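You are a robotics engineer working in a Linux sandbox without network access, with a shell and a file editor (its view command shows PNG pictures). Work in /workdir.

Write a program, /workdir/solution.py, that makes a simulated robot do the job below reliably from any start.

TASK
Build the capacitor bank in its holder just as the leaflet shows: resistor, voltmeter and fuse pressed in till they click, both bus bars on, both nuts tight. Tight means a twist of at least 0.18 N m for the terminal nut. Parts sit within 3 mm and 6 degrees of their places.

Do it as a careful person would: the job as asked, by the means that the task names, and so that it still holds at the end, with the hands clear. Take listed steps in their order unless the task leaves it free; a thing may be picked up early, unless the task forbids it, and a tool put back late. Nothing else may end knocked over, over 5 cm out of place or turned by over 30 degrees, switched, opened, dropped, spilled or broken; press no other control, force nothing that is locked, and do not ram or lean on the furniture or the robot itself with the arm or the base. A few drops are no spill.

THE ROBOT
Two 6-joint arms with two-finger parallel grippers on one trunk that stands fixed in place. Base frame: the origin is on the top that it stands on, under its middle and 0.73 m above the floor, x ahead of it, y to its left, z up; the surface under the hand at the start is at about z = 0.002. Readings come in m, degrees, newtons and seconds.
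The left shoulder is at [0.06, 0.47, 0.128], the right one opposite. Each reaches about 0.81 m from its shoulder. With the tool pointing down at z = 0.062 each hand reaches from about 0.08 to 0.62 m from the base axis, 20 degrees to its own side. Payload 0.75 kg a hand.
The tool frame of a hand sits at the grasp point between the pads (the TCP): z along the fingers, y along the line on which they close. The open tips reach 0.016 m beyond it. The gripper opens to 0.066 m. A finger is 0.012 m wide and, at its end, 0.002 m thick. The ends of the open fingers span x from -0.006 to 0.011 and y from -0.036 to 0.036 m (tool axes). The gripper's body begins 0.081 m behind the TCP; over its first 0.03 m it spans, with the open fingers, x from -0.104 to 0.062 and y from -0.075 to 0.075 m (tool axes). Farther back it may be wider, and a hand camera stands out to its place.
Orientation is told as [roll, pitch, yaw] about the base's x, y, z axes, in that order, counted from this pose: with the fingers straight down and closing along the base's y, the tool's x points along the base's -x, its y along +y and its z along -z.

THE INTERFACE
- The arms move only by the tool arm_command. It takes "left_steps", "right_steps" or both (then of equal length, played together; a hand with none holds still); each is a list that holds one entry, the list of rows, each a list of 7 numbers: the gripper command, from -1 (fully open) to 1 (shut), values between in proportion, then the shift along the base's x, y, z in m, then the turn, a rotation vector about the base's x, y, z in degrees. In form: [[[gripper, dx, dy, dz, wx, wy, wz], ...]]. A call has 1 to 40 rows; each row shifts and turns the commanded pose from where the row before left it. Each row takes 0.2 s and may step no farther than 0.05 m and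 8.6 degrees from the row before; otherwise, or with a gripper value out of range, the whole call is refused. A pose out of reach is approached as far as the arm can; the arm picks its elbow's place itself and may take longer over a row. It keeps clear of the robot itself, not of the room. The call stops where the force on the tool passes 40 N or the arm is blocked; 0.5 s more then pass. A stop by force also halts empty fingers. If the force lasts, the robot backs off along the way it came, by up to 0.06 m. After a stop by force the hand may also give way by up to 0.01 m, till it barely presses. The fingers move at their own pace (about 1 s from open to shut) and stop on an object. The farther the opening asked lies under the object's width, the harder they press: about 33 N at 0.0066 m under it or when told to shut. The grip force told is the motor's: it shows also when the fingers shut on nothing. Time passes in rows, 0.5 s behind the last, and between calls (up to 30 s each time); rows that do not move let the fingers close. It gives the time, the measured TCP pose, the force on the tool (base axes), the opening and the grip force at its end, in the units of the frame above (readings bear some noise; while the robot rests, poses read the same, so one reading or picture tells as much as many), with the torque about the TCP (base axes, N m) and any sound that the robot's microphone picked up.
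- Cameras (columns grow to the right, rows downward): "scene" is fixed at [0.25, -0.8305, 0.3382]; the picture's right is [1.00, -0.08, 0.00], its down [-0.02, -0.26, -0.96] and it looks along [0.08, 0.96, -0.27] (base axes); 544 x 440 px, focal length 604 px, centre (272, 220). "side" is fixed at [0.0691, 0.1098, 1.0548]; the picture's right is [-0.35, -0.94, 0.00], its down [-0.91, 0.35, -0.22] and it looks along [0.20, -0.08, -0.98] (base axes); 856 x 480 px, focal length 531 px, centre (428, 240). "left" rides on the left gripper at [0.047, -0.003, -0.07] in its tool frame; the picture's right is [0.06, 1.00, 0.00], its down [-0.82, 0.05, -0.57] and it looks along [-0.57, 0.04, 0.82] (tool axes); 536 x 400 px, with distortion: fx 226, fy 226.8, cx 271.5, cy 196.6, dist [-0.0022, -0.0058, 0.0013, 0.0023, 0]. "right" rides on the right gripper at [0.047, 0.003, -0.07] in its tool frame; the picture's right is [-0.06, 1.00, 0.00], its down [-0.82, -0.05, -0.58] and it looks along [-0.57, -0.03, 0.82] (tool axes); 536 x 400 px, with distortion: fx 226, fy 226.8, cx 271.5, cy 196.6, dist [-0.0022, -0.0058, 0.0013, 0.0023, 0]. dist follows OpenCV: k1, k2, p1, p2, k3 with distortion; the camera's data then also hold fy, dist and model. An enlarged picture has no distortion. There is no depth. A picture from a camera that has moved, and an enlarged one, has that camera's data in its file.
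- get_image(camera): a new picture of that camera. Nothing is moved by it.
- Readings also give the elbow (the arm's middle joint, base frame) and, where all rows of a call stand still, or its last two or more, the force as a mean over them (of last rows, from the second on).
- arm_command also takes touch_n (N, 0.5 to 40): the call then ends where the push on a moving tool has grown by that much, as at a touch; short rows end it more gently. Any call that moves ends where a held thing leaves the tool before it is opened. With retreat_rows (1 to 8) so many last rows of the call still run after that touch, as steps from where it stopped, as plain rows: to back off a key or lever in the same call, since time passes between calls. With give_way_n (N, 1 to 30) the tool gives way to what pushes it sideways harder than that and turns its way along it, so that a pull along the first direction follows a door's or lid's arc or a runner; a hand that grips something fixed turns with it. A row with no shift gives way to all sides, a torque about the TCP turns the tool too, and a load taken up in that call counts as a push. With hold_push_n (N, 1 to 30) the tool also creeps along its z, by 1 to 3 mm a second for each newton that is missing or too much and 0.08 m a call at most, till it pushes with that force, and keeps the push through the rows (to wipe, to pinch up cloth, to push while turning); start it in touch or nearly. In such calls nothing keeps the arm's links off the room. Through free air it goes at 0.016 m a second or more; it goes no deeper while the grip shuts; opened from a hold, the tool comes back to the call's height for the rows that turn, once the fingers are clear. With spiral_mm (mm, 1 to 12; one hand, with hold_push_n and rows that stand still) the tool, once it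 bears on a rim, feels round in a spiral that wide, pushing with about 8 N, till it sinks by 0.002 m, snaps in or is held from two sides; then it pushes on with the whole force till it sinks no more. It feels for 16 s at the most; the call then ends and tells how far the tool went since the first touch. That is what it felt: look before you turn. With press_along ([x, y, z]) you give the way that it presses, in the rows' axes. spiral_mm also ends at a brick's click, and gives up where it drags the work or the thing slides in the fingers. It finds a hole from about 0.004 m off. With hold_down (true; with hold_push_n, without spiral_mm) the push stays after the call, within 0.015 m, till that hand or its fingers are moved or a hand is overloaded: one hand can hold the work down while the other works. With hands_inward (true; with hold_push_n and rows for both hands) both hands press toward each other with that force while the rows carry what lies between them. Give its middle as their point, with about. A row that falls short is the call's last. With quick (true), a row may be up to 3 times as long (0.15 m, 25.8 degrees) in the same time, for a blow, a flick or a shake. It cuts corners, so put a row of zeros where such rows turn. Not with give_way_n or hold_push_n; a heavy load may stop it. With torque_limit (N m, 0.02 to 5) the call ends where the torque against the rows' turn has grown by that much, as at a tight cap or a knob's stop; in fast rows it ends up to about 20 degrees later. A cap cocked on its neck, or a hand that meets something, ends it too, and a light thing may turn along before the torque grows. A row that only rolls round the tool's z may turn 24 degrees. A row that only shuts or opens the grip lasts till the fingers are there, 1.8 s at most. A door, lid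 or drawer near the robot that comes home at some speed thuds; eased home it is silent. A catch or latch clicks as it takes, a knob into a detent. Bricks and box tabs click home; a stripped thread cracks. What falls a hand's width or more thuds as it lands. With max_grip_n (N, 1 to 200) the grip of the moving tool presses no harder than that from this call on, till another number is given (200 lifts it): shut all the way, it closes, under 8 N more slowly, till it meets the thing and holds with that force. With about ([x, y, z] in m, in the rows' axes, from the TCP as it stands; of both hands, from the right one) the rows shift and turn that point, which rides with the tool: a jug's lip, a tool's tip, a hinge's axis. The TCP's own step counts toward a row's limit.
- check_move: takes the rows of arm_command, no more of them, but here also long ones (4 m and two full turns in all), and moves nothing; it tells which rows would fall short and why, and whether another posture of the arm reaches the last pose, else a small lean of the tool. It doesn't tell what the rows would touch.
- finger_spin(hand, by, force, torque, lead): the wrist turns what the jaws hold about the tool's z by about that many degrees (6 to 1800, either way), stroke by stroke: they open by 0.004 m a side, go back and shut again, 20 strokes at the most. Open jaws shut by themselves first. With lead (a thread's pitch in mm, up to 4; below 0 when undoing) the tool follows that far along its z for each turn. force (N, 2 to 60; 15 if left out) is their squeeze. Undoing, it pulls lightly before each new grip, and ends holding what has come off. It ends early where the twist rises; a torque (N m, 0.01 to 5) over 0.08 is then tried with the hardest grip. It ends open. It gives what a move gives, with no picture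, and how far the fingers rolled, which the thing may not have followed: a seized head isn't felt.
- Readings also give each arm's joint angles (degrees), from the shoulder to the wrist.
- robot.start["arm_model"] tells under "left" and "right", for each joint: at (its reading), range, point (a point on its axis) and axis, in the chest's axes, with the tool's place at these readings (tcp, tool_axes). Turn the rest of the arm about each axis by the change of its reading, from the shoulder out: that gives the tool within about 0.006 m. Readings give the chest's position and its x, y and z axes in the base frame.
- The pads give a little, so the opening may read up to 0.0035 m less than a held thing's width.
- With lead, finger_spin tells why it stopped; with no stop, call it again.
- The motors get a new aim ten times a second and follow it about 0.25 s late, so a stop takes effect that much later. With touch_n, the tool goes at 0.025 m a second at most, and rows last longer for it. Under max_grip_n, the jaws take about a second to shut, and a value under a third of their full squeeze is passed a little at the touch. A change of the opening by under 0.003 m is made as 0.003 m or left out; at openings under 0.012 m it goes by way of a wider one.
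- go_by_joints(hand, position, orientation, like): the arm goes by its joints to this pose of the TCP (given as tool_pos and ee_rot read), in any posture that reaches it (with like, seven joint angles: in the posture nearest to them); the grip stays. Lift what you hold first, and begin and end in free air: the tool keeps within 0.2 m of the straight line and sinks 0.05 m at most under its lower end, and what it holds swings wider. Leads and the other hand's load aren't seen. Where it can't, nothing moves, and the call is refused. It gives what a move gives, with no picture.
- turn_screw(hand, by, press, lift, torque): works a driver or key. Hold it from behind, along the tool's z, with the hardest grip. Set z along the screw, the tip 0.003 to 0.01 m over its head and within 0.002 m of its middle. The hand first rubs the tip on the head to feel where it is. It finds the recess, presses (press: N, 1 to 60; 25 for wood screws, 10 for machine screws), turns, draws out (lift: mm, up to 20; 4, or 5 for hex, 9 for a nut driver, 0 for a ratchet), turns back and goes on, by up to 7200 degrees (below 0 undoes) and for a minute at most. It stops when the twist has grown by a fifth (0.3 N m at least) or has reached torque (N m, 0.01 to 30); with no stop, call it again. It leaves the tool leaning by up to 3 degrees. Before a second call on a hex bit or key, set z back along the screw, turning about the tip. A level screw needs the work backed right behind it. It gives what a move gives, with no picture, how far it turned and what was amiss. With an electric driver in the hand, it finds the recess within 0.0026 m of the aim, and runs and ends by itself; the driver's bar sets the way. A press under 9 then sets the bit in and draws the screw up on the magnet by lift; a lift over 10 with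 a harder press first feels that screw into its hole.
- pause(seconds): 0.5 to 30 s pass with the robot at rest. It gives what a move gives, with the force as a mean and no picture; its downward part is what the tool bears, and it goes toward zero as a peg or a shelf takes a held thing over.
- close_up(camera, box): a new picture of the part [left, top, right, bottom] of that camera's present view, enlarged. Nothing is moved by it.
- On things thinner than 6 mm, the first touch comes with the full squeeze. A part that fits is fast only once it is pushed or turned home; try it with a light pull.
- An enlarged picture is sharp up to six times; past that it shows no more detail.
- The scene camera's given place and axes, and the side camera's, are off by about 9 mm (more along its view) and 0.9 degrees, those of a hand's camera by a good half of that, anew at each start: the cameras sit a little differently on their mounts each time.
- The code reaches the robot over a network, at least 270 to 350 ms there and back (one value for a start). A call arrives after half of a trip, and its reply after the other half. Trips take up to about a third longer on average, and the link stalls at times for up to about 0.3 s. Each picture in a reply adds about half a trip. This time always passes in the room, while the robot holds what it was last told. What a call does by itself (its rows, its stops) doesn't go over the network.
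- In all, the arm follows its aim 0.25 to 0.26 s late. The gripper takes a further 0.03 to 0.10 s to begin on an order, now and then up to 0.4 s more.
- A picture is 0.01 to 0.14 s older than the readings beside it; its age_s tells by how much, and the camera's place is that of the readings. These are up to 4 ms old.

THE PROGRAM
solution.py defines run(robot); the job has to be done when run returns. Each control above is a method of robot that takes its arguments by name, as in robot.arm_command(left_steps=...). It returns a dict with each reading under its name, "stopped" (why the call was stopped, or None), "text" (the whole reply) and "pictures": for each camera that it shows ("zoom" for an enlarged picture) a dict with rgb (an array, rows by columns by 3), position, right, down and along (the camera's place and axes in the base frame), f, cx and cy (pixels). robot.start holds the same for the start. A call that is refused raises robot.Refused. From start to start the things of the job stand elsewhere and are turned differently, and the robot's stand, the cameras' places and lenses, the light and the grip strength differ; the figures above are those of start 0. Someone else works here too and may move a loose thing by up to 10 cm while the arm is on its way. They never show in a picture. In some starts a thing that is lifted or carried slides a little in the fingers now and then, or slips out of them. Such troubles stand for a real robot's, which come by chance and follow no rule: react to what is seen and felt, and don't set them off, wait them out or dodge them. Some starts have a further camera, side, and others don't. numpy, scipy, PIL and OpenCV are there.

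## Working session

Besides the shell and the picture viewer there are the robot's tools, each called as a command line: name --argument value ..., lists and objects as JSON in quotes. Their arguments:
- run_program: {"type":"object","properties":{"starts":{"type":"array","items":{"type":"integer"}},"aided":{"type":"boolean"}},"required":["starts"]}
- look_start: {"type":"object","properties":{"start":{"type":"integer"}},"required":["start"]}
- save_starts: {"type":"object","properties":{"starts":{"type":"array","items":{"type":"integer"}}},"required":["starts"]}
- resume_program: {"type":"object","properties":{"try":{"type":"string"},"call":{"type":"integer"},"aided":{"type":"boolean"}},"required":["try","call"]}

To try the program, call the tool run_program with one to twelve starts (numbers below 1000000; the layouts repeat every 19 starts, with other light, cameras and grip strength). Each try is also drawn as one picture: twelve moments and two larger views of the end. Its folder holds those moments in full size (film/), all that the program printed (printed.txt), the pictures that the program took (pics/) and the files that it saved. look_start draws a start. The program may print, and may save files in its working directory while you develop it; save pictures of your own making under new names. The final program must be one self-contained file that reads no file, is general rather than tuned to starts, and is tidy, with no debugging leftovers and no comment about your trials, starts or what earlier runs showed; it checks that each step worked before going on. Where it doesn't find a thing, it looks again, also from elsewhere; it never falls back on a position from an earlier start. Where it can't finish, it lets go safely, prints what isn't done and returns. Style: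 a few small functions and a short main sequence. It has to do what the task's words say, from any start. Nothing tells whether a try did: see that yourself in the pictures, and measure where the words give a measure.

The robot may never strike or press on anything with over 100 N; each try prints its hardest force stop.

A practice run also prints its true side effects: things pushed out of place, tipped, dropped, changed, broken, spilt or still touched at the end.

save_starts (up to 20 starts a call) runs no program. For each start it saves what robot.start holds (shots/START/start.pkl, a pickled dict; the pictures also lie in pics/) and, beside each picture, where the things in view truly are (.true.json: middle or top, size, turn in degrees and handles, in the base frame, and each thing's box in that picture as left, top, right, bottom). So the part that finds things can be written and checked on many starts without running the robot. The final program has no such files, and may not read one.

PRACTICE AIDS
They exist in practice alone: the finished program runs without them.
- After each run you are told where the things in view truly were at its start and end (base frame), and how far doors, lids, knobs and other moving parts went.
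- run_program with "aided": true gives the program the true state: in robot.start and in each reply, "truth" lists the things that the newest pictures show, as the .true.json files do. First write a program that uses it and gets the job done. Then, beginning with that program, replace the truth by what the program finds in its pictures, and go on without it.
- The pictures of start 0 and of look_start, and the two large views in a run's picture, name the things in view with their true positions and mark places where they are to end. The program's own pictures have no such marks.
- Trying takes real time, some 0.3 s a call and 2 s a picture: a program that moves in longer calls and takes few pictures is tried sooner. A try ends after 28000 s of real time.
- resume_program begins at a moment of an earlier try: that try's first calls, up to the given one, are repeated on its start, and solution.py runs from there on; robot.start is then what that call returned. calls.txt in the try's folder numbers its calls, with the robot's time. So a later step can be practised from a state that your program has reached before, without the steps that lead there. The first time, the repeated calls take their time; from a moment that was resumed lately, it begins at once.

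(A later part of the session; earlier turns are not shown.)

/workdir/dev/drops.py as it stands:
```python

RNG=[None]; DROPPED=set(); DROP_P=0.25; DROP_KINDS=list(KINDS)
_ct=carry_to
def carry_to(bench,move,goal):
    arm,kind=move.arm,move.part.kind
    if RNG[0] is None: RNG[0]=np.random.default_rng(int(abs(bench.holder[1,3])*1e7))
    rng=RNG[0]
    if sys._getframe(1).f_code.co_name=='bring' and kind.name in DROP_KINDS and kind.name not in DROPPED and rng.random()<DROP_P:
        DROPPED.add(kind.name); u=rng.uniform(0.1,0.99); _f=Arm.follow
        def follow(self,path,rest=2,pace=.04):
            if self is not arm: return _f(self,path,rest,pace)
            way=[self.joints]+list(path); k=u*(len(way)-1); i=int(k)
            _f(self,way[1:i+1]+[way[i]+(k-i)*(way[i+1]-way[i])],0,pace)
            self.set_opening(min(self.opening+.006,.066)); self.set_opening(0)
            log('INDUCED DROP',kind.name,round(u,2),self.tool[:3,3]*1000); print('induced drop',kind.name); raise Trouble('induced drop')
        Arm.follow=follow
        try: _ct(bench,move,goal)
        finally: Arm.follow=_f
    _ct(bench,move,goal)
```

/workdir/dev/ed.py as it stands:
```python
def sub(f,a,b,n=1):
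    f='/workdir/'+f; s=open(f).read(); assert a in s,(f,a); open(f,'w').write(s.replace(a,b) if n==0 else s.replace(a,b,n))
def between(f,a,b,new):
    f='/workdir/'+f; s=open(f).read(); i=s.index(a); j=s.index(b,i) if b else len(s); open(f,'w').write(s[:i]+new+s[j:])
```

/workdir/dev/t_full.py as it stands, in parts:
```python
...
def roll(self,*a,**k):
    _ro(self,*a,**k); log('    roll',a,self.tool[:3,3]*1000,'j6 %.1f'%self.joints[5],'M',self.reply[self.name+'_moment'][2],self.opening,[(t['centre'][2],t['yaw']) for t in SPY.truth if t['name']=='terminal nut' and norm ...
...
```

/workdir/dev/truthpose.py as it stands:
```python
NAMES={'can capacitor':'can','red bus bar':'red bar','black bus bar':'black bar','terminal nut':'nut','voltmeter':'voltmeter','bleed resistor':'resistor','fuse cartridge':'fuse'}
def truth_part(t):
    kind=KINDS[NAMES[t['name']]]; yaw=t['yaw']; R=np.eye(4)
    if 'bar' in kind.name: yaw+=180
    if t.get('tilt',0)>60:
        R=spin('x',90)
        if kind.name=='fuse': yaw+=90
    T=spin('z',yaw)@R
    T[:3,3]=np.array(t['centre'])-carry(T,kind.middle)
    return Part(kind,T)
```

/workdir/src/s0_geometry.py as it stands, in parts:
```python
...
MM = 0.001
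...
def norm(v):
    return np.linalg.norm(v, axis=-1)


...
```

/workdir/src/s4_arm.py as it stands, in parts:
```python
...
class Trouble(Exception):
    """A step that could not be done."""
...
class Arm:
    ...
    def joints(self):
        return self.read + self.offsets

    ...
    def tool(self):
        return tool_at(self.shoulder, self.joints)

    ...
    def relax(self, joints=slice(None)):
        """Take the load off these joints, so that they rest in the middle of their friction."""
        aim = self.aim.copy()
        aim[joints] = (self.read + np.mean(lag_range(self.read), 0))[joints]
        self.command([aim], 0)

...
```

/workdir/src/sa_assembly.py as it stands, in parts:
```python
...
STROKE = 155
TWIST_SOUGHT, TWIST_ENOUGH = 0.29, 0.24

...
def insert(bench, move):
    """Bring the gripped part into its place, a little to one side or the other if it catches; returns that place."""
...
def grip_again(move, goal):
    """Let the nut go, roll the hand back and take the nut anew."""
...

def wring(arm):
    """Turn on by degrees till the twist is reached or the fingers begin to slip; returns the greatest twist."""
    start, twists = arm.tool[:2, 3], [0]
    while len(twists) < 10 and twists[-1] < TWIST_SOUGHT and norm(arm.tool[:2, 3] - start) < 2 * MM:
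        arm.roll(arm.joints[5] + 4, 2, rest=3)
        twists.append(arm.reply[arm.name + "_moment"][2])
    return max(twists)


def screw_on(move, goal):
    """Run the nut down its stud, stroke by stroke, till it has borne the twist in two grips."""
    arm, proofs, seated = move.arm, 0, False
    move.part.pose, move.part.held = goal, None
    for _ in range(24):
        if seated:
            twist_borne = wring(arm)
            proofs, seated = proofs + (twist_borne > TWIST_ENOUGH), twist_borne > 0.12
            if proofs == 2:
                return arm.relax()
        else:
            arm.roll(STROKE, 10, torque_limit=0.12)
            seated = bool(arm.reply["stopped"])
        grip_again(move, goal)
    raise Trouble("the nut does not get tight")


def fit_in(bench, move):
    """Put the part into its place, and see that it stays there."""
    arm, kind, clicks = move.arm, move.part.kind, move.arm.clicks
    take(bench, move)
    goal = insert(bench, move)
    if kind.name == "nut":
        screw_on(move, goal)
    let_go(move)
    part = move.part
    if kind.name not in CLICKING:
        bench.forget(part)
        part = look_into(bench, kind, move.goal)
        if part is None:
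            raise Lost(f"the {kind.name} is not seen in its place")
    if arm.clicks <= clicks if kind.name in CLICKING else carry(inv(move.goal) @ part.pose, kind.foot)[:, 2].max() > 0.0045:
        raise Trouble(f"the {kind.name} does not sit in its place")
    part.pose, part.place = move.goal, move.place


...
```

```bash
cd /workdir; for s in 024_start105 024_start108 024_start107; do echo $s; awk '/MOVE nut/{p=1} p' runs/$s/log.txt | grep -E 'MOVE|roll|RESULT' | sed 's/np.float64(\(-[0-9]*\)[.0-9]*)/\1/' | cut -c1-130 | awk '/RESULT/&&n>12{exit} {n++; print}' | tail -n 42 | head -34; done; grep -E 'RESULT|TROUBLE' runs/024_start108/log.txt | tail -8 | cut -c1-200
```

```text
024_start105
[702 1184.0]     roll (-155, 22) [381.3 -75.7 103.9] j6 -154.7 M -0.04 0.0372 [(0.091, -83.0)]
[705 1198.0]     roll (155, 10) [379.8 -75.2  99.5] j6 153.5 M 0.09 0.026 [(0.09, -32.0)]
[708 1204.7]     roll (-155, 22) [380.7 -74.1  98.2] j6 -154.4 M 0.01 0.037 [(0.09, -32.0)]
[710 1215.4]     roll (155, 10) [380.4 -73.9  98.2] j6 154.6 M 0.03 0.0262 [(0.089, 22.0)]
[713 1222.0]     roll (-155, 22) [382.1 -73.3  96.9] j6 -154.4 M 0.01 0.0372 [(0.089, 22.0)]
[716 1234.5]     roll (155, 10) [379.8 -75.5  96.5] j6 154.4 M 0.01 0.0262 [(0.088, 72.0)]
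[719 1241.1]     roll (-155, 22) [381.6 -74.2  96.6] j6 -154.6 M -0.01 0.0372 [(0.088, 72.0)]
[722 1252.3]     roll (155, 10) [379.7 -75.9  95.1] j6 154.5 M 0.07 0.026 [(0.087, 123.0)]
[725 1258.9]     roll (-155, 22) [381.1 -75.1  93.1] j6 -154.8 M 0.0 0.038 [(0.087, 123.0)]
[727 1270.4]     roll (155, 10) [380.2 -75.   92.7] j6 154.5 M 0.1 0.026 [(0.086, 175.0)]
[730 1277.2]     roll (-155, 22) [382.7 -74.8  92. ] j6 -154.3 M -0.07 0.037 [(0.086, 175.0)]
[733 1281.5]     roll (155, 10) [380.3 -75.9  92.5] j6 -144.4 M -0.1 0.0262 [(0.086, 166.0)]
[736 1285.3]     roll (-155, 22) [380.1 -76.3  92.3] j6 -154.7 M 0.01 0.0372 [(0.086, 166.0)]
[738 1288.9]     roll (-150, 2) [380.  -75.9  92.3] j6 -151.7 M 0.07 0.0262 [(0.086, 163.0)]
[739 1291.0]     roll (-147, 2) [380.  -75.9  92.3] j6 -148.0 M 0.13 0.0262 [(0.086, 159.0)]
[740 1293.1]     roll (-143, 2) [380.  -76.   92.3] j6 -144.3 M 0.15 0.0262 [(0.086, 155.0)]
[741 1295.2]     roll (-140, 2) [380.  -76.   92.3] j6 -140.4 M 0.2 0.0262 [(0.086, 151.0)]
[742 1297.3]     roll (-136, 2) [380.  -76.   92.4] j6 -136.8 M 0.24 0.0262 [(0.086, 148.0)]
[743 1299.4]     roll (-132, 2) [380.  -76.   92.4] j6 -132.5 M 0.21 0.0262 [(0.086, 143.0)]
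[744 1301.5]     roll (-128, 2) [379.9 -76.   92.5] j6 -129.0 M 0.24 0.0262 [(0.086, 140.0)]
[745 1303.6]     roll (-124, 2) [379.9 -76.   92.5] j6 -124.5 M 0.19 0.0262 [(0.086, 136.0)]
[746 1305.6]     roll (-120, 2) [379.9 -76.   92.5] j6 -119.8 M 0.12 0.0262 [(0.086, 131.0)]
[749 1309.7]     roll (-155, 22) [380.  -76.8  92.4] j6 -155.1 M -0.06 0.0372 [(0.086, 131.0)]
[751 1313.4]     roll (-150, 2) [380.1 -76.1  92.4] j6 -151.8 M 0.07 0.0258 [(0.086, 128.0)]
[752 1315.5]     roll (-147, 2) [380.1 -76.1  92.4] j6 -147.6 M 0.07 0.0258 [(0.086, 124.0)]
[753 1317.5]     roll (-143, 2) [380.  -76.2  92.4] j6 -144.1 M 0.07 0.0258 [(0.086, 120.0)]
[754 1319.6]     roll (-140, 2) [380.1 -76.2  92.4] j6 -140.3 M 0.1 0.0258 [(0.086, 116.0)]
[755 1321.8]     roll (-136, 2) [380.  -76.2  92.4] j6 -136.6 M 0.18 0.0258 [(0.086, 113.0)]
[756 1323.8]     roll (-132, 2) [380.  -76.2  92.4] j6 -132.7 M 0.23 0.0258 [(0.086, 109.0)]
[757 1326.0]     roll (-128, 2) [380.  -76.2  92.5] j6 -129.0 M 0.27 0.0258 [(0.086, 105.0)]
[758 1328.1]     roll (-124, 2) [380.  -76.2  92.5] j6 -124.3 M 0.11 0.0258 [(0.086, 101.0)]
[759 1330.1]     roll (-120, 2) [380.  -76.2  92.5] j6 -120.2 M 0.1 0.0258 [(0.086, 97.0)]
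[762 1334.2]     roll (-155, 22) [380.4 -75.6  92.3] j6 -154.8 M -0.02 0.0378 [(0.086, 97.0)]
[764 1338.0]     roll (-151, 2) [380.2 -76.1  92.3] j6 -151.7 M 0.09 0.0258 [(0.086, 93.0)]
024_start108
[547  943.4] MOVE nut cost 0.2 right lean 0>0 width 28 from [ 453.8 -194.3   12.9] to [376.7 -73.7  76.3] place 1
[575  995.1]     roll (155, 10) [375.4 -74.  103.8] j6 154.8 M 0.02 0.0264 [(0.091, 25.0)]
[578 1001.6]     roll (-155, 22) [377.1 -73.4 103.4] j6 -154.6 M 0.01 0.0372 [(0.091, 25.0)]
[582 1016.7]     roll (155, 10) [375.2 -74.3  98.4] j6 154.2 M 0.06 0.0261 [(0.09, 74.0)]
[585 1023.1]     roll (-155, 22) [376.2 -73.5  99.1] j6 -154.9 M -0.03 0.0372 [(0.09, 74.0)]
[587 1036.3]     roll (155, 10) [375.5 -73.   98. ] j6 154.4 M 0.01 0.0261 [(0.089, 125.0)]
[590 1042.7]     roll (-155, 22) [377.5 -71.6  99.1] j6 -155.2 M 0.0 0.0372 [(0.089, 125.0)]
[593 1055.9]     roll (155, 10) [375.5 -73.5  97.7] j6 155.0 M 0.03 0.0261 [(0.088, 175.0)]
[596 1062.4]     roll (-155, 22) [377.7 -72.5  99.2] j6 -154.5 M -0.01 0.0372 [(0.088, 175.0)]
[601 1075.9]     roll (155, 10) [374.9 -75.   97.3] j6 154.8 M 0.12 0.0264 [(0.087, -138.0)]
[604 1082.3]     roll (-155, 22) [376.3 -73.7  98.5] j6 -154.8 M 0.0 0.0372 [(0.087, -138.0)]
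[606 1094.6]     roll (155, 10) [375.4 -73.5  96.9] j6 154.8 M 0.04 0.0261 [(0.086, -90.0)]
[609 1101.0]     roll (-155, 22) [377.  -72.4  98. ] j6 -154.4 M -0.01 0.0369 [(0.086, -91.0)]
[612 1115.1]     roll (155, 10) [375.4 -73.   96.4] j6 154.3 M 0.03 0.0264 [(0.085, -37.0)]
[615 1121.5]     roll (-155, 22) [377.6 -72.1  96.9] j6 -154.5 M 0.01 0.0372 [(0.085, -38.0)]
[621 1133.0]     roll (155, 10) [375.1 -74.6  96.9] j6 -38.0 M -0.24 0.0264 [(0.085, -157.0)]
[624 1137.8]     roll (-155, 22) [375.6 -74.3  93.8] j6 -154.5 M -0.03 0.0375 [(0.085, -157.0)]
[626 1141.2]     roll (-150, 2) [375.4 -74.1  93.8] j6 -153.0 M 0.27 0.0261 [(0.085, -158.0)]
[627 1143.2]     roll (-149, 2) [375.  -74.6  93.9] j6 -148.6 M 0.22 0.0261 [(0.085, -159.0)]
[628 1145.2]     roll (-144, 2) [375.  -74.5  93.9] j6 -144.3 M 0.2 0.0261 [(0.085, -160.0)]
[629 1147.3]     roll (-140, 2) [374.7 -74.5  93.9] j6 -140.5 M 0.24 0.0261 [(0.085, -160.0)]
[630 1149.3]     roll (-136, 2) [374.2 -74.5  93.9] j6 -136.6 M 0.23 0.0261 [(0.085, -161.0)]
[631 1151.3]     roll (-132, 2) [374.6 -74.4  93.9] j6 -132.6 M 0.19 0.0258 [(0.085, -161.0)]
[632 1153.5]     roll (-128, 2) [374.5 -74.4  94. ] j6 -129.1 M 0.34 0.0261 [(0.085, -162.0)]
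[635 1157.3]     roll (-155, 22) [377.5 -74.8  92.2] j6 -155.1 M -0.01 0.0378 [(0.085, -162.0)]
[638 1162.1]     roll (-151, 2) [374.  -74.8  92.1] j6 -152.4 M 0.15 0.0261 [(0.085, -165.0)]
[639 1164.2]     roll (-148, 2) [374.  -74.7  92.1] j6 -148.4 M 0.11 0.0261 [(0.085, -169.0)]
[640 1166.2]     roll (-144, 2) [373.9 -74.6  92.1] j6 -144.4 M 0.12 0.0261 [(0.085, -173.0)]
[641 1168.2]     roll (-140, 2) [373.8 -74.6  92.1] j6 -141.6 M 0.33 0.0261 [(0.085, -174.0)]
024_start107
[568 1085.0]     roll (155, 10) [372.1 -74.1  94.2] j6 154.5 M 0.03 0.0262 [(0.087, -65.0)]
[571 1092.0]     roll (-155, 22) [372.8 -74.   95.2] j6 -155.1 M 0.01 0.0372 [(0.087, -65.0)]
[573 1103.7]     roll (155, 10) [372.  -73.8  94.8] j6 154.4 M 0.02 0.0264 [(0.086, -17.0)]
[576 1110.3]     roll (-155, 22) [372.5 -73.6  94.6] j6 -154.7 M 0.02 0.0372 [(0.086, -17.0)]
[578 1122.2]     roll (155, 10) [372.  -73.6  94.2] j6 154.6 M 0.02 0.0258 [(0.085, 35.0)]
[581 1128.9]     roll (-155, 22) [372.6 -74.   95. ] j6 -154.9 M 0.0 0.0379 [(0.085, 35.0)]
[583 1135.5]     roll (155, 10) [371.8 -76.1  94.7] j6 -36.0 M -0.14 0.0262 [(0.085, -84.0)]
[586 1140.3]     roll (-155, 22) [375.7 -77.2  92.6] j6 -154.3 M -0.03 0.0371 [(0.085, -83.0)]
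[589 1145.4]     roll (-151, 2) [370.6 -75.4  92.7] j6 -152.2 M 0.13 0.0262 [(0.085, -86.0)]
[590 1147.5]     roll (-148, 2) [370.5 -75.3  92.6] j6 -148.6 M 0.23 0.0262 [(0.085, -89.0)]
[591 1149.5]     roll (-144, 2) [370.5 -75.2  92.6] j6 -144.7 M 0.21 0.0262 [(0.085, -92.0)]
[592 1151.7]     roll (-140, 2) [370.1 -75.3  92.5] j6 -140.5 M 0.22 0.026 [(0.085, -92.0)]
[593 1153.7]     roll (-136, 2) [370.  -75.2  92.5] j6 -136.6 M 0.21 0.0262 [(0.085, -93.0)]
[594 1155.8]     roll (-132, 2) [369.8 -75.   92.5] j6 -132.8 M 0.22 0.0262 [(0.085, -93.0)]
[595 1157.8]     roll (-128, 2) [369.8 -74.9  92.5] j6 -128.8 M 0.22 0.0264 [(0.085, -94.0)]
[596 1159.9]     roll (-124, 2) [369.  -74.6  92.5] j6 -124.7 M 0.24 0.0262 [(0.085, -95.0)]
[597 1162.1]     roll (-120, 2) [368.9 -74.3  92.5] j6 -120.5 M 0.21 0.0262 [(0.085, -95.0)]
[600 1166.1]     roll (-155, 22) [370.7 -74.6  92.2] j6 -155.0 M -0.03 0.0372 [(0.085, -95.0)]
[602 1170.0]     roll (-151, 2) [371.6 -75.   92.4] j6 -152.1 M 0.09 0.0262 [(0.085, -98.0)]
[603 1172.1]     roll (-148, 2) [371.6 -75.   92.3] j6 -148.4 M 0.15 0.0262 [(0.085, -101.0)]
[604 1174.2]     roll (-144, 2) [371.5 -75.   92.3] j6 -144.1 M 0.11 0.0262 [(0.085, -105.0)]
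[605 1176.3]     roll (-140, 2) [371.5 -75.   92.3] j6 -140.2 M 0.09 0.0262 [(0.085, -109.0)]
[606 1178.5]     roll (-136, 2) [371.4 -74.9  92.3] j6 -136.3 M 0.1 0.0262 [(0.085, -113.0)]
[607 1180.6]     roll (-132, 2) [371.2 -74.9  92.3] j6 -132.7 M 0.2 0.0262 [(0.085, -113.0)]
[608 1182.7]     roll (-128, 2) [370.7 -74.9  92.4] j6 -128.8 M 0.2 0.0262 [(0.085, -113.0)]
[609 1184.7]     roll (-124, 2) [369.7 -74.8  92.3] j6 -124.8 M 0.25 0.0262 [(0.085, -113.0)]
[610 1186.8]     roll (-120, 2) [368.9 -74.5  92.2] j6 -120.6 M 0.24 0.026 [(0.085, -113.0)]
[613 1190.8]     roll (-155, 22) [373.6 -73.9  92.3] j6 -154.3 M -0.04 0.0379 [(0.085, -113.0)]
[616 1195.5]     roll (-150, 2) [371.2 -75.   92.6] j6 -151.8 M 0.09 0.0262 [(0.085, -114.0)]
[617 1197.6]     roll (-147, 2) [370.6 -75.2  92.6] j6 -147.7 M 0.08 0.0258 [(0.085, -116.0)]
[618 1199.7]     roll (-143, 2) [370.5 -75.1  92.5] j6 -144.0 M 0.17 0.0258 [(0.085, -119.0)]
[619 1201.8]     roll (-140, 2) [370.4 -75.1  92.5] j6 -139.9 M 0.08 0.026 [(0.085, -122.0)]
[620 1203.9]     roll (-135, 2) [369.9 -75.1  92.4] j6 -135.9 M 0.16 0.026 [(0.085, -125.0)]
[621 1206.0]     roll (-131, 2) [369.8 -75.   92.4] j6 -131.9 M 0.14 0.026 [(0.085, -128.0)]
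[385  714.7] RESULT [ 0. -0.  0.  0.  0.  0.] (array([369., -21.,  45.]), [(-89.0, 0)]) goal [363.1 -19.9  45.3]
[417  759.6] RESULT [0. 0. 0. 0. 0. 0.] (array([361.,  88.,  87.]), [(90.0, 0)]) goal [355.   88.   86.8]
[447  803.2] TROUBLE Trouble('the red bar does not sit in its place') hand [377.3   1.5 145.1] opening 0.0222 truth (array([382.,  34.,  87.]), [(-90.0, 0)])
[488  863.2] TROUBLE Trouble('the red bar does not sit in its place') hand [377.8   4.2 137. ] opening 0.0222 truth (array([383.,  33.,  87.]), [(-90.0, 0)])
[547  943.4] RESULT [0. 0. 0. 0. 0. 0.] (array([382.,  34.,  87.]), [(-90.0, 0)]) goal [375.6  34.3  86.8]
[645 1172.8] RESULT [0. 0. 0. 0. 0. 0.] (array([382., -75.,  85.]), [(-173.0, 0)]) goal [376.7 -73.7  85.3]
[671 1220.5] RESULT [ 0.9 -0.4  1.2  0.3  0.4  0.9] (array([243., 100.,  11.]), [(-83.0, 0)]) goal [235.  100.   10.1]
[752 1426.2] RESULT [0. 0. 0. 0. 0. 0.] (array([362., 195.,  85.]), [(63.0, 0)]) goal [353.9 196.   85.3]
```

```bash
cd /workdir; python3 - <<'E'
import sys; sys.path.insert(0,'dev')
from ed import *
between('src/sa_assembly.py','def wring','def fit_in','''def wring(arm):
    """Turn on by degrees till the twist is reached or the fingers begin to slide off.

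    Returns the least twist once the slack is taken up, and the greatest.
    """
    start, twists = arm.tool[:2, 3], []
    for _ in range(9):
        arm.roll(arm.joints[5] + 4, 2, rest=3)
        twists.append(arm.reply[arm.name + "_moment"][2])
        if twists[-1] >= TWIST_SOUGHT or norm(arm.tool[:2, 3] - start) > 2 * MM:
            break
    return min(twists[1:] or twists), max(twists)


def screw_on(move, goal):
    """Run the nut down its stud, stroke by stroke, till it has borne the twist in three grips."""
    arm, proofs, seated = move.arm, 0, False
    move.part.pose, move.part.held = goal, None
    for _ in range(26):
        if seated:
            least, greatest = wring(arm)
            seated = least > TWIST_SEATED
            proofs = proofs + (greatest > TWIST_ENOUGH) if seated else 0
            if proofs == 3:
                return arm.relax()
        else:
            arm.roll(STROKE, 10, torque_limit=TWIST_SEATED)
            seated = bool(arm.reply["stopped"])
        grip_again(move, goal)
    raise Trouble("the nut does not get tight")


''')
sub('src/sa_assembly.py','TWIST_SOUGHT, TWIST_ENOUGH = 0.29, 0.24','TWIST_SEATED, TWIST_ENOUGH, TWIST_SOUGHT = 0.12, 0.24, 0.29')
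E
cp -r src bak/src_1630; python3 dev/build.py truthpose.py harness.py t_full.py drops.py
```

```text
1743 lines
```

run_program --starts '[120,121,122,123,124,125,126,127,128,130]' --aided true

```text
start 120: the program ran to its end; ended at 1072 s after 499 calls; force stops 0; side effects: none; picture: runs/027_start120/film.png
truly, at the start (base frame, m): can capacitor middle [0.438, 0.292, 0.037], turned -121.0 degrees; can capacitor middle [0.468, 0.039, 0.037], turned -82.0 degrees; can capacitor middle [0.216, 0.277, 0.037], turned 80.0 degrees; can capacitor middle [0.13, 0.197, 0.035], turned 105.0 degrees; red bus bar middle [0.128, -0.142, 0.015], turned 130.0 degrees; black bus bar middle [0.119, 0.097, 0.015], turned -165.0 degrees; terminal nut middle [0.273, -0.017, 0.011], turned -93.0 degrees; terminal nut middle [0.24, -0.365, 0.01], turned -166.0 degrees; voltmeter middle [0.458, -0.374, 0.014], turned 70.0 degrees; bleed resistor middle [0.398, -0.252, 0.01], turned -180.0 degrees; fuse cartridge middle [0.443, -0.186, 0.011], turned 94.0 degrees; leaflet middle [0.622, -0.022, 0.133], turned -92.0 degrees; brass spacer middle [0.265, -0.42, 0.015], turned -90.0 degrees; thrust collar middle [0.335, -0.42, 0.007], turned -90.0 degrees; thumb nut middle [0.405, -0.42, 0.011], turned -90.0 degrees; green stator coil middle [0.335, -0.485, 0.013], turned -40.0 degrees
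truly, at the end (base frame, m): can capacitor middle [0.369, 0.041, 0.045], turned -91.0 degrees; can capacitor middle [0.492, 0.158, 0.02], turned -142.0 degrees; can capacitor middle [0.369, -0.013, 0.045], turned -93.0 degrees; can capacitor middle [0.368, -0.121, 0.045], turned -90.0 degrees; red bus bar middle [0.128, -0.142, 0.015], turned 130.0 degrees; black bus bar middle [0.119, 0.097, 0.015], turned -165.0 degrees; terminal nut middle [0.273, -0.017, 0.011], turned -93.0 degrees; terminal nut middle [0.24, -0.365, 0.01], turned -166.0 degrees; voltmeter middle [0.314, -0.04, 0.022], turned -90.0 degrees; bleed resistor middle [0.314, 0.045, 0.021], turned -90.0 degrees; fuse cartridge middle [0.315, -0.125, 0.026], turned 1.0 degrees; clamp nut middle [0.306, 0.58, 0.074], turned -90.0 degrees; clamp bridge middle [0.26, 0.58, 0.072], turned -90.0 degrees; clamp nut middle [0.214, 0.58, 0.074], turned -90.0 degrees; burnt coil middle [0.26, 0.58, 0.035], turned -90.0 degrees; green stator coil middle [0.335, -0.485, 0.013], turned -40.0 degrees
induced drop resistor
trying again: induced drop
induced drop fuse
trying again: induced drop
induced drop can
trying again: induced drop
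trying again: the can is not seen in the hand
trying again: the can has moved
Stopped, as no can is found within reach. Not fitted: can, black bar, red bar, nut, nut

start 121: the program ran to its end; ended at 927 s after 436 calls; force stops 0; side effects: none; picture: runs/027_start121/film.png
truly, at the start (base frame, m): can capacitor middle [0.432, 0.32, 0.037], turned 116.0 degrees; can capacitor middle [0.407, 0.419, 0.035], turned 160.0 degrees; can capacitor middle [0.199, 0.176, 0.037], turned 108.0 degrees; can capacitor middle [0.467, 0.208, 0.037], turned 101.0 degrees; red bus bar middle [0.176, -0.095, 0.015], turned 167.0 degrees; black bus bar middle [0.237, 0.334, 0.016], turned 131.0 degrees; terminal nut middle [0.462, 0.041, 0.011], turned 9.0 degrees; terminal nut middle [0.371, -0.145, 0.011], turned -17.0 degrees; voltmeter middle [0.323, -0.229, 0.014], turned -73.0 degrees; bleed resistor middle [0.42, -0.174, 0.01], turned -88.0 degrees; fuse cartridge middle [0.116, 0.095, 0.009], turned -137.0 degrees; thrust collar middle [0.335, -0.32, 0.007], turned -90.0 degrees; thumb nut middle [0.405, -0.32, 0.011], turned -90.0 degrees; brass spacer middle [0.265, -0.32, 0.015], turned -90.0 degrees; green stator coil middle [0.335, -0.385, 0.013], turned -40.0 degrees; leaflet middle [0.619, 0.06, 0.133], turned -90.0 degrees
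truly, at the end (base frame, m): can capacitor middle [0.375, 0.349, 0.022], turned 65.0 degrees; can capacitor middle [0.369, 0.141, 0.045], turned -89.0 degrees; can capacitor middle [0.369, 0.033, 0.045], turned -90.0 degrees; can capacitor middle [0.369, 0.087, 0.045], turned -90.0 degrees; red bus bar middle [0.176, -0.095, 0.015], turned 167.0 degrees; black bus bar middle [0.237, 0.334, 0.016], turned 131.0 degrees; terminal nut middle [0.462, 0.041, 0.011], turned 9.0 degrees; terminal nut middle [0.371, -0.145, 0.011], turned -17.0 degrees; voltmeter middle [0.314, 0.06, 0.022], turned -90.0 degrees; bleed resistor middle [0.314, 0.145, 0.021], turned -90.0 degrees; fuse cartridge middle [0.314, -0.025, 0.026], turned -35.0 degrees; white stator coil middle [0.335, -0.455, 0.013], turned 160.0 degrees; yellow stator coil middle [0.265, -0.455, 0.013], turned -90.0 degrees; white stator coil middle [0.405, -0.455, 0.013], turned 10.0 degrees; green stator coil middle [0.335, -0.385, 0.013], turned -40.0 degrees; clamp nut middle [0.306, 0.68, 0.074], turned -90.0 degrees
trying again: the voltmeter is not where it was
induced drop can
trying again: induced drop
trying again: the fingers missed the can
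Stopped, as no can is found within reach. Not fitted: can, black bar, red bar, nut, nut

start 122: the program ran to its end; ended at 1616 s after 805 calls; force stops 0; side effects: none; picture: runs/027_start122/film.png
truly, at the start (base frame, m): can capacitor middle [0.456, 0.079, 0.037], turned 174.0 degrees; can capacitor middle [0.237, 0.186, 0.037], turned 55.0 degrees; can capacitor middle [0.414, 0.263, 0.037], turned 119.0 degrees; can capacitor middle [0.469, 0.189, 0.037], turned 0.0 degrees; red bus bar middle [0.155, -0.025, 0.014], turned -91.0 degrees; black bus bar middle [0.128, 0.243, 0.014], turned -95.0 degrees; terminal nut middle [0.216, -0.083, 0.011], turned 178.0 degrees; terminal nut middle [0.381, -0.268, 0.01], turned 114.0 degrees; voltmeter middle [0.481, -0.046, 0.014], turned -66.0 degrees; bleed resistor middle [0.215, 0.03, 0.01], turned 100.0 degrees; fuse cartridge middle [0.401, -0.158, 0.011], turned -106.0 degrees; brass spacer middle [0.265, -0.32, 0.015], turned -90.0 degrees; thrust collar middle [0.335, -0.32, 0.007], turned -90.0 degrees; thumb nut middle [0.405, -0.32, 0.011], turned -90.0 degrees; green stator coil middle [0.335, -0.385, 0.013], turned -40.0 degrees; green stator coil middle [0.265, -0.385, 0.013], turned 110.0 degrees
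truly, at the end (base frame, m): can capacitor middle [0.369, -0.021, 0.045], turned -91.0 degrees; can capacitor middle [0.369, 0.033, 0.045], turned -90.0 degrees; can capacitor middle [0.369, 0.141, 0.045], turned -90.0 degrees; can capacitor middle [0.369, 0.087, 0.045], turned -90.0 degrees; red bus bar middle [0.382, 0.034, 0.087], turned -90.0 degrees; black bus bar middle [0.363, 0.086, 0.087], turned 90.0 degrees; terminal nut middle [0.181, -0.207, 0.009], turned 163.0 degrees; terminal nut middle [0.382, -0.075, 0.085], turned -31.0 degrees; voltmeter middle [0.314, 0.06, 0.022], turned -90.0 degrees; bleed resistor middle [0.314, 0.145, 0.021], turned -90.0 degrees; fuse cartridge middle [0.314, -0.025, 0.026], turned 23.0 degrees; white stator coil middle [0.335, -0.455, 0.013], turned 160.0 degrees; yellow stator coil middle [0.265, -0.455, 0.013], turned -90.0 degrees; white stator coil middle [0.405, -0.455, 0.013], turned 10.0 degrees; green stator coil middle [0.335, -0.385, 0.013], turned -40.0 degrees; green stator coil middle [0.265, -0.385, 0.013], turned 110.0 degrees
induced drop resistor
trying again: induced drop
induced drop fuse
trying again: induced drop
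trying again: the nut has turned in the fingers
induced drop nut
trying again: induced drop
Stopped, as no nut is found within reach. Not fitted: nut

start 123: the program ran to its end; ended at 1703 s after 876 calls; force stops 0; side effects: none; picture: runs/027_start123/film.png
truly, at the start (base frame, m): can capacitor middle [0.396, 0.24, 0.037], turned -13.0 degrees; can capacitor middle [0.146, 0.192, 0.035], turned -110.0 degrees; can capacitor middle [0.447, 0.143, 0.037], turned 87.0 degrees; can capacitor middle [0.232, 0.357, 0.037], turned 140.0 degrees; red bus bar middle [0.491, -0.311, 0.016], turned -3.0 degrees; black bus bar middle [0.289, 0.182, 0.016], turned 69.0 degrees; terminal nut middle [0.16, -0.161, 0.009], turned -167.0 degrees; terminal nut middle [0.452, -0.001, 0.011], turned -34.0 degrees; voltmeter middle [0.224, -0.289, 0.014], turned 157.0 degrees; bleed resistor middle [0.465, -0.162, 0.01], turned 16.0 degrees; fuse cartridge middle [0.475, -0.075, 0.011], turned 29.0 degrees; leaflet middle [0.624, -0.042, 0.133], turned -91.0 degrees; brass spacer middle [0.265, -0.42, 0.015], turned -90.0 degrees; thrust collar middle [0.335, -0.42, 0.007], turned -90.0 degrees; thumb nut middle [0.405, -0.42, 0.011], turned -90.0 degrees; green stator coil middle [0.265, -0.485, 0.013], turned 110.0 degrees
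truly, at the end (base frame, m): can capacitor middle [0.369, -0.013, 0.045], turned -93.0 degrees; can capacitor middle [0.369, -0.067, 0.045], turned -90.0 degrees; can capacitor middle [0.369, 0.041, 0.045], turned -90.0 degrees; can capacitor middle [0.369, -0.121, 0.045], turned -88.0 degrees; red bus bar middle [0.383, -0.067, 0.087], turned -90.0 degrees; black bus bar middle [0.362, -0.013, 0.087], turned 90.0 degrees; terminal nut middle [0.382, -0.175, 0.085], turned -111.0 degrees; terminal nut middle [0.362, 0.095, 0.085], turned -59.0 degrees; voltmeter middle [0.314, -0.04, 0.022], turned -90.0 degrees; bleed resistor middle [0.314, 0.045, 0.022], turned -90.0 degrees; fuse cartridge middle [0.314, -0.125, 0.026], turned -172.0 degrees; clamp nut middle [0.306, 0.58, 0.074], turned -90.0 degrees; clamp bridge middle [0.26, 0.58, 0.072], turned -90.0 degrees; clamp nut middle [0.214, 0.58, 0.074], turned -90.0 degrees; green stator coil middle [0.335, -0.485, 0.013], turned -40.0 degrees; green stator coil middle [0.265, -0.485, 0.013], turned 110.0 degrees
induced drop can
trying again: induced drop
The capacitor bank is built.

start 124: the program ran to its end; ended at 1544 s after 776 calls; force stops 0; side effects: none; picture: runs/027_start124/film.png
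truly, at the start (base frame, m): can capacitor middle [0.33, 0.267, 0.037], turned -60.0 degrees; can capacitor middle [0.117, 0.33, 0.035], turned 8.0 degrees; can capacitor middle [0.249, 0.198, 0.037], turned -117.0 degrees; can capacitor middle [0.132, 0.242, 0.035], turned 14.0 degrees; red bus bar middle [0.261, -0.026, 0.016], turned -87.0 degrees; black bus bar middle [0.161, -0.057, 0.014], turned 75.0 degrees; terminal nut middle [0.459, 0.125, 0.011], turned 131.0 degrees; terminal nut middle [0.358, -0.147, 0.011], turned 82.0 degrees; voltmeter middle [0.458, -0.093, 0.014], turned 130.0 degrees; bleed resistor middle [0.481, -0.221, 0.01], turned 34.0 degrees; fuse cartridge middle [0.267, -0.26, 0.011], turned -91.0 degrees; thrust collar middle [0.335, -0.32, 0.007], turned -90.0 degrees; thumb nut middle [0.405, -0.32, 0.011], turned -90.0 degrees; brass spacer middle [0.265, -0.32, 0.015], turned -90.0 degrees; leaflet middle [0.622, 0.091, 0.133], turned -92.0 degrees; green stator coil middle [0.335, -0.385, 0.013], turned -40.0 degrees
truly, at the end (base frame, m): can capacitor middle [0.369, 0.141, 0.045], turned -91.0 degrees; can capacitor middle [0.369, -0.021, 0.045], turned -90.0 degrees; can capacitor middle [0.369, 0.087, 0.045], turned -90.0 degrees; can capacitor middle [0.369, 0.033, 0.045], turned -90.0 degrees; red bus bar middle [0.383, 0.032, 0.087], turned -90.0 degrees; black bus bar middle [0.362, 0.086, 0.087], turned 90.0 degrees; terminal nut middle [0.362, 0.195, 0.085], turned 134.0 degrees; terminal nut middle [0.382, -0.075, 0.085], turned 89.0 degrees; voltmeter middle [0.314, 0.06, 0.022], turned -90.0 degrees; bleed resistor middle [0.314, 0.145, 0.021], turned -89.0 degrees; fuse cartridge middle [0.314, -0.025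, 0.026], turned -88.0 degrees; white stator coil middle [0.335, -0.455, 0.013], turned 160.0 degrees; yellow stator coil middle [0.265, -0.455, 0.013], turned -90.0 degrees; white stator coil middle [0.405, -0.455, 0.013], turned 10.0 degrees; green stator coil middle [0.335, -0.385, 0.013], turned -40.0 degrees; green stator coil middle [0.265, -0.385, 0.013], turned 110.0 degrees
induced drop fuse
trying again: induced drop
induced drop nut
trying again: induced drop
The capacitor bank is built.

start 125: the program ran to its end; ended at 1785 s after 906 calls; force stops 0; side effects: none; picture: runs/027_start125/film.png
truly, at the start (base frame, m): can capacitor middle [0.333, 0.255, 0.037], turned -84.0 degrees; can capacitor middle [0.443, 0.181, 0.037], turned 138.0 degrees; can capacitor middle [0.092, 0.095, 0.035], turned 114.0 degrees; can capacitor middle [0.367, 0.169, 0.037], turned -119.0 degrees; red bus bar middle [0.155, -0.083, 0.015], turned -113.0 degrees; black bus bar middle [0.256, 0.064, 0.016], turned 91.0 degrees; terminal nut middle [0.179, -0.271, 0.009], turned -5.0 degrees; terminal nut middle [0.448, -0.035, 0.011], turned 15.0 degrees; voltmeter middle [0.371, -0.252, 0.014], turned -126.0 degrees; bleed resistor middle [0.489, -0.29, 0.01], turned -91.0 degrees; fuse cartridge middle [0.247, -0.16, 0.011], turned 67.0 degrees; thrust collar middle [0.335, -0.42, 0.007], turned -90.0 degrees; thumb nut middle [0.405, -0.42, 0.011], turned -90.0 degrees; brass spacer middle [0.265, -0.42, 0.015], turned -90.0 degrees; green stator coil middle [0.335, -0.485, 0.013], turned -40.0 degrees; yellow stator coil middle [0.405, -0.485, 0.013], turned 60.0 degrees
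truly, at the end (base frame, m): can capacitor middle [0.369, -0.067, 0.045], turned -90.0 degrees; can capacitor middle [0.369, -0.013, 0.045], turned -90.0 degrees; can capacitor middle [0.369, -0.121, 0.045], turned -90.0 degrees; can capacitor middle [0.369, 0.041, 0.045], turned -91.0 degrees; red bus bar middle [0.381, -0.068, 0.087], turned -90.0 degrees; black bus bar middle [0.361, -0.013, 0.087], turned 90.0 degrees; terminal nut middle [0.382, -0.175, 0.085], turned 47.0 degrees; terminal nut middle [0.362, 0.095, 0.085], turned 159.0 degrees; voltmeter middle [0.314, -0.04, 0.022], turned -90.0 degrees; bleed resistor middle [0.314, 0.045, 0.022], turned -90.0 degrees; fuse cartridge middle [0.314, -0.125, 0.026], turned -153.0 degrees; clamp nut middle [0.306, 0.58, 0.074], turned -90.0 degrees; clamp bridge middle [0.26, 0.58, 0.072], turned -90.0 degrees; green stator coil middle [0.335, -0.485, 0.013], turned -40.0 degrees; green stator coil middle [0.265, -0.485, 0.013], turned 110.0 degrees; brass spacer middle [0.265, -0.42, 0.015], turned -90.0 degrees
induced drop voltmeter
trying again: induced drop
induced drop fuse
trying again: induced drop
induced drop can
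trying again: induced drop
The capacitor bank is built.

start 126: the program ran to its end; ended at 1163 s after 554 calls; force stops 0; side effects: cb can0 is still touched; picture: runs/027_start126/film.png
truly, at the start (base frame, m): can capacitor middle [0.381, 0.359, 0.037], turned -160.0 degrees; can capacitor middle [0.454, 0.385, 0.037], turned 87.0 degrees; can capacitor middle [0.279, 0.402, 0.037], turned 5.0 degrees; can capacitor middle [0.261, 0.17, 0.037], turned 17.0 degrees; red bus bar middle [0.222, -0.146, 0.016], turned 99.0 degrees; black bus bar middle [0.118, 0.127, 0.014], turned 62.0 degrees; terminal nut middle [0.266, 0.076, 0.011], turned 8.0 degrees; terminal nut middle [0.461, -0.128, 0.011], turned -46.0 degrees; voltmeter middle [0.456, 0.068, 0.014], turned 99.0 degrees; bleed resistor middle [0.387, -0.233, 0.01], turned 29.0 degrees; fuse cartridge middle [0.34, -0.15, 0.011], turned 146.0 degrees; thrust collar middle [0.335, -0.32, 0.007], turned -90.0 degrees; thumb nut middle [0.405, -0.32, 0.011], turned -90.0 degrees; leaflet middle [0.623, 0.062, 0.133], turned -91.0 degrees; brass spacer middle [0.265, -0.32, 0.015], turned -90.0 degrees; green stator coil middle [0.335, -0.385, 0.013], turned -40.0 degrees
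truly, at the end (base frame, m): can capacitor middle [0.236, 0.02, 0.037], turned -53.0 degrees; can capacitor middle [0.369, 0.087, 0.045], turned -90.0 degrees; can capacitor middle [0.369, 0.033, 0.045], turned -90.0 degrees; can capacitor middle [0.369, 0.141, 0.045], turned -90.0 degrees; red bus bar middle [0.222, -0.146, 0.016], turned 99.0 degrees; black bus bar middle [0.118, 0.127, 0.014], turned 62.0 degrees; terminal nut middle [0.266, 0.076, 0.011], turned 8.0 degrees; terminal nut middle [0.461, -0.128, 0.011], turned -46.0 degrees; voltmeter middle [0.314, 0.06, 0.022], turned -90.0 degrees; bleed resistor middle [0.314, 0.145, 0.021], turned -90.0 degrees; fuse cartridge middle [0.314, -0.025, 0.026], turned 41.0 degrees; white stator coil middle [0.335, -0.455, 0.013], turned 160.0 degrees; yellow stator coil middle [0.265, -0.455, 0.013], turned -90.0 degrees; white stator coil middle [0.405, -0.455, 0.013], turned 10.0 degrees; green stator coil middle [0.335, -0.385, 0.013], turned -40.0 degrees; green stator coil middle [0.265, -0.385, 0.013], turned 110.0 degrees
trying again: the voltmeter is not where it was
induced drop voltmeter
trying again: induced drop
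trying again: row 1 steps farther than a row can; nothing moved
trying again: the left hand was stopped on its way
trying again: the left hand was stopped on its way
trying again: something is in the hand's way
Stopped, as row 1 steps farther than a row can; nothing moved. Not fitted: can, black bar, red bar, nut, nut

start 127: the program ran to its end; ended at 1001 s after 427 calls; force stops 0; side effects: none; picture: runs/027_start127/film.png
truly, at the start (base frame, m): can capacitor middle [0.329, 0.283, 0.037], turned 116.0 degrees; can capacitor middle [0.288, 0.357, 0.037], turned -16.0 degrees; can capacitor middle [0.413, 0.35, 0.037], turned 173.0 degrees; can capacitor middle [0.416, 0.274, 0.037], turned 92.0 degrees; red bus bar middle [0.257, -0.067, 0.016], turned -83.0 degrees; black bus bar middle [0.165, 0.226, 0.014], turned 98.0 degrees; terminal nut middle [0.142, 0.061, 0.009], turned -85.0 degrees; terminal nut middle [0.459, -0.197, 0.011], turned -97.0 degrees; voltmeter middle [0.098, -0.133, 0.012], turned -80.0 degrees; bleed resistor middle [0.196, 0.021, 0.009], turned 75.0 degrees; fuse cartridge middle [0.485, -0.09, 0.011], turned 141.0 degrees; brass spacer middle [0.265, -0.32, 0.015], turned -90.0 degrees; leaflet middle [0.624, 0.038, 0.133], turned -91.0 degrees; thrust collar middle [0.335, -0.32, 0.007], turned -90.0 degrees; thumb nut middle [0.405, -0.32, 0.011], turned -90.0 degrees; green stator coil middle [0.265, -0.385, 0.013], turned 110.0 degrees
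truly, at the end (base frame, m): can capacitor middle [0.329, 0.283, 0.037], turned 116.0 degrees; can capacitor middle [0.288, 0.357, 0.037], turned -16.0 degrees; can capacitor middle [0.413, 0.35, 0.037], turned 173.0 degrees; can capacitor middle [0.416, 0.274, 0.037], turned 92.0 degrees; red bus bar middle [0.257, -0.067, 0.016], turned -83.0 degrees; black bus bar middle [0.165, 0.226, 0.014], turned 98.0 degrees; terminal nut middle [0.142, 0.061, 0.009], turned -85.0 degrees; terminal nut middle [0.459, -0.197, 0.011], turned -97.0 degrees; voltmeter middle [0.314, 0.06, 0.022], turned -90.0 degrees; bleed resistor middle [0.314, 0.145, 0.021], turned -90.0 degrees; fuse cartridge middle [0.25, -0.016, 0.014], turned 37.0 degrees; white stator coil middle [0.335, -0.455, 0.013], turned 160.0 degrees; yellow stator coil middle [0.265, -0.455, 0.013], turned -90.0 degrees; white stator coil middle [0.405, -0.455, 0.013], turned 10.0 degrees; green stator coil middle [0.335, -0.385, 0.013], turned -40.0 degrees; green stator coil middle [0.265, -0.385, 0.013], turned 110.0 degrees
induced drop fuse
trying again: induced drop
Stopped, as no fuse is found within reach. Not fitted: fuse, can, can, can, can, black bar, red bar, nut, nut

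start 128: the program ran to its end; ended at 1733 s after 892 calls; force stops 1, the hardest at 40 N; side effects: none; picture: runs/027_start128/film.png
truly, at the start (base frame, m): can capacitor middle [0.165, 0.368, 0.035], turned 22.0 degrees; can capacitor middle [0.181, 0.153, 0.035], turned -69.0 degrees; can capacitor middle [0.446, 0.265, 0.037], turned -70.0 degrees; can capacitor middle [0.333, 0.372, 0.037], turned -99.0 degrees; red bus bar middle [0.224, -0.069, 0.016], turned -100.0 degrees; black bus bar middle [0.255, 0.216, 0.016], turned 80.0 degrees; terminal nut middle [0.432, -0.174, 0.011], turned -61.0 degrees; terminal nut middle [0.464, -0.048, 0.011], turned 144.0 degrees; voltmeter middle [0.488, -0.177, 0.014], turned -86.0 degrees; bleed resistor middle [0.47, 0.106, 0.01], turned 58.0 degrees; fuse cartridge middle [0.087, -0.051, 0.009], turned 163.0 degrees; thrust collar middle [0.335, -0.32, 0.007], turned -90.0 degrees; brass spacer middle [0.265, -0.32, 0.015], turned -90.0 degrees; thumb nut middle [0.405, -0.32, 0.011], turned -90.0 degrees; green stator coil middle [0.335, -0.385, 0.013], turned -40.0 degrees; yellow stator coil middle [0.405, -0.385, 0.013], turned 60.0 degrees
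truly, at the end (base frame, m): can capacitor middle [0.369, -0.021, 0.045], turned -87.0 degrees; can capacitor middle [0.369, 0.033, 0.045], turned -90.0 degrees; can capacitor middle [0.369, 0.087, 0.045], turned -90.0 degrees; can capacitor middle [0.369, 0.141, 0.045], turned -91.0 degrees; red bus bar middle [0.383, 0.034, 0.087], turned -90.0 degrees; black bus bar middle [0.362, 0.087, 0.087], turned 90.0 degrees; terminal nut middle [0.362, 0.195, 0.085], turned -43.0 degrees; terminal nut middle [0.382, -0.075, 0.085], turned -55.0 degrees; voltmeter middle [0.314, 0.06, 0.022], turned -90.0 degrees; bleed resistor middle [0.314, 0.145, 0.022], turned -90.0 degrees; fuse cartridge middle [0.314, -0.025, 0.026], turned 4.0 degrees; white stator coil middle [0.335, -0.455, 0.013], turned 160.0 degrees; yellow stator coil middle [0.265, -0.455, 0.013], turned -90.0 degrees; white stator coil middle [0.405, -0.455, 0.013], turned 10.0 degrees; green stator coil middle [0.335, -0.385, 0.013], turned -40.0 degrees; clamp nut middle [0.306, 0.68, 0.074], turned -90.0 degrees
induced drop voltmeter
trying again: induced drop
induced drop can
trying again: induced drop
trying again: the can is not seen in the hand
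induced drop nut
trying again: induced drop
trying again: the nut is not where it was
The capacitor bank is built.

start 130: the program ran to its end; ended at 2215 s after 1181 calls; force stops 1, the hardest at 40 N; side effects: none; picture: runs/027_start130/film.png
truly, at the start (base frame, m): can capacitor middle [0.08, 0.129, 0.035], turned 15.0 degrees; can capacitor middle [0.416, 0.304, 0.037], turned 115.0 degrees; can capacitor middle [0.222, 0.372, 0.037], turned 95.0 degrees; can capacitor middle [0.456, 0.424, 0.035], turned -91.0 degrees; red bus bar middle [0.098, -0.1, 0.014], turned 104.0 degrees; black bus bar middle [0.251, 0.212, 0.016], turned 66.0 degrees; terminal nut middle [0.302, -0.164, 0.011], turned -32.0 degrees; terminal nut middle [0.412, -0.229, 0.011], turned 65.0 degrees; voltmeter middle [0.442, 0.01, 0.014], turned 29.0 degrees; bleed resistor middle [0.163, 0.057, 0.008], turned -152.0 degrees; fuse cartridge middle [0.558, -0.251, 0.009], turned 164.0 degrees; leaflet middle [0.619, 0.045, 0.133], turned -89.0 degrees; brass spacer middle [0.265, -0.32, 0.015], turned -90.0 degrees; thrust collar middle [0.335, -0.32, 0.007], turned -90.0 degrees; thumb nut middle [0.405, -0.32, 0.011], turned -90.0 degrees; green stator coil middle [0.265, -0.385, 0.013], turned 110.0 degrees
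truly, at the end (base frame, m): can capacitor middle [0.368, 0.033, 0.045], turned -90.0 degrees; can capacitor middle [0.369, 0.087, 0.045], turned -90.0 degrees; can capacitor middle [0.369, 0.141, 0.045], turned -90.0 degrees; can capacitor middle [0.369, -0.021, 0.045], turned -90.0 degrees; red bus bar middle [0.383, 0.034, 0.087], turned -90.0 degrees; black bus bar middle [0.362, 0.086, 0.087], turned 90.0 degrees; terminal nut middle [0.362, 0.195, 0.085], turned 128.0 degrees; terminal nut middle [0.382, -0.075, 0.085], turned 138.0 degrees; voltmeter middle [0.314, 0.06, 0.022], turned -90.0 degrees; bleed resistor middle [0.314, 0.145, 0.022], turned -90.0 degrees; fuse cartridge middle [0.313, -0.025, 0.026], turned 66.0 degrees; white stator coil middle [0.335, -0.455, 0.013], turned 160.0 degrees; yellow stator coil middle [0.265, -0.455, 0.013], turned -90.0 degrees; green stator coil middle [0.335, -0.385, 0.013], turned -40.0 degrees; white stator coil middle [0.405, -0.455, 0.013], turned 10.0 degrees; green stator coil middle [0.265, -0.385, 0.013], turned 110.0 degrees
induced drop resistor
trying again: induced drop
induced drop fuse
trying again: induced drop
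trying again: the fuse does not go into its place
trying again: the fuse does not go into its place
trying again: the can is not where it was
induced drop nut
trying again: induced drop
The capacitor bank is built.
```

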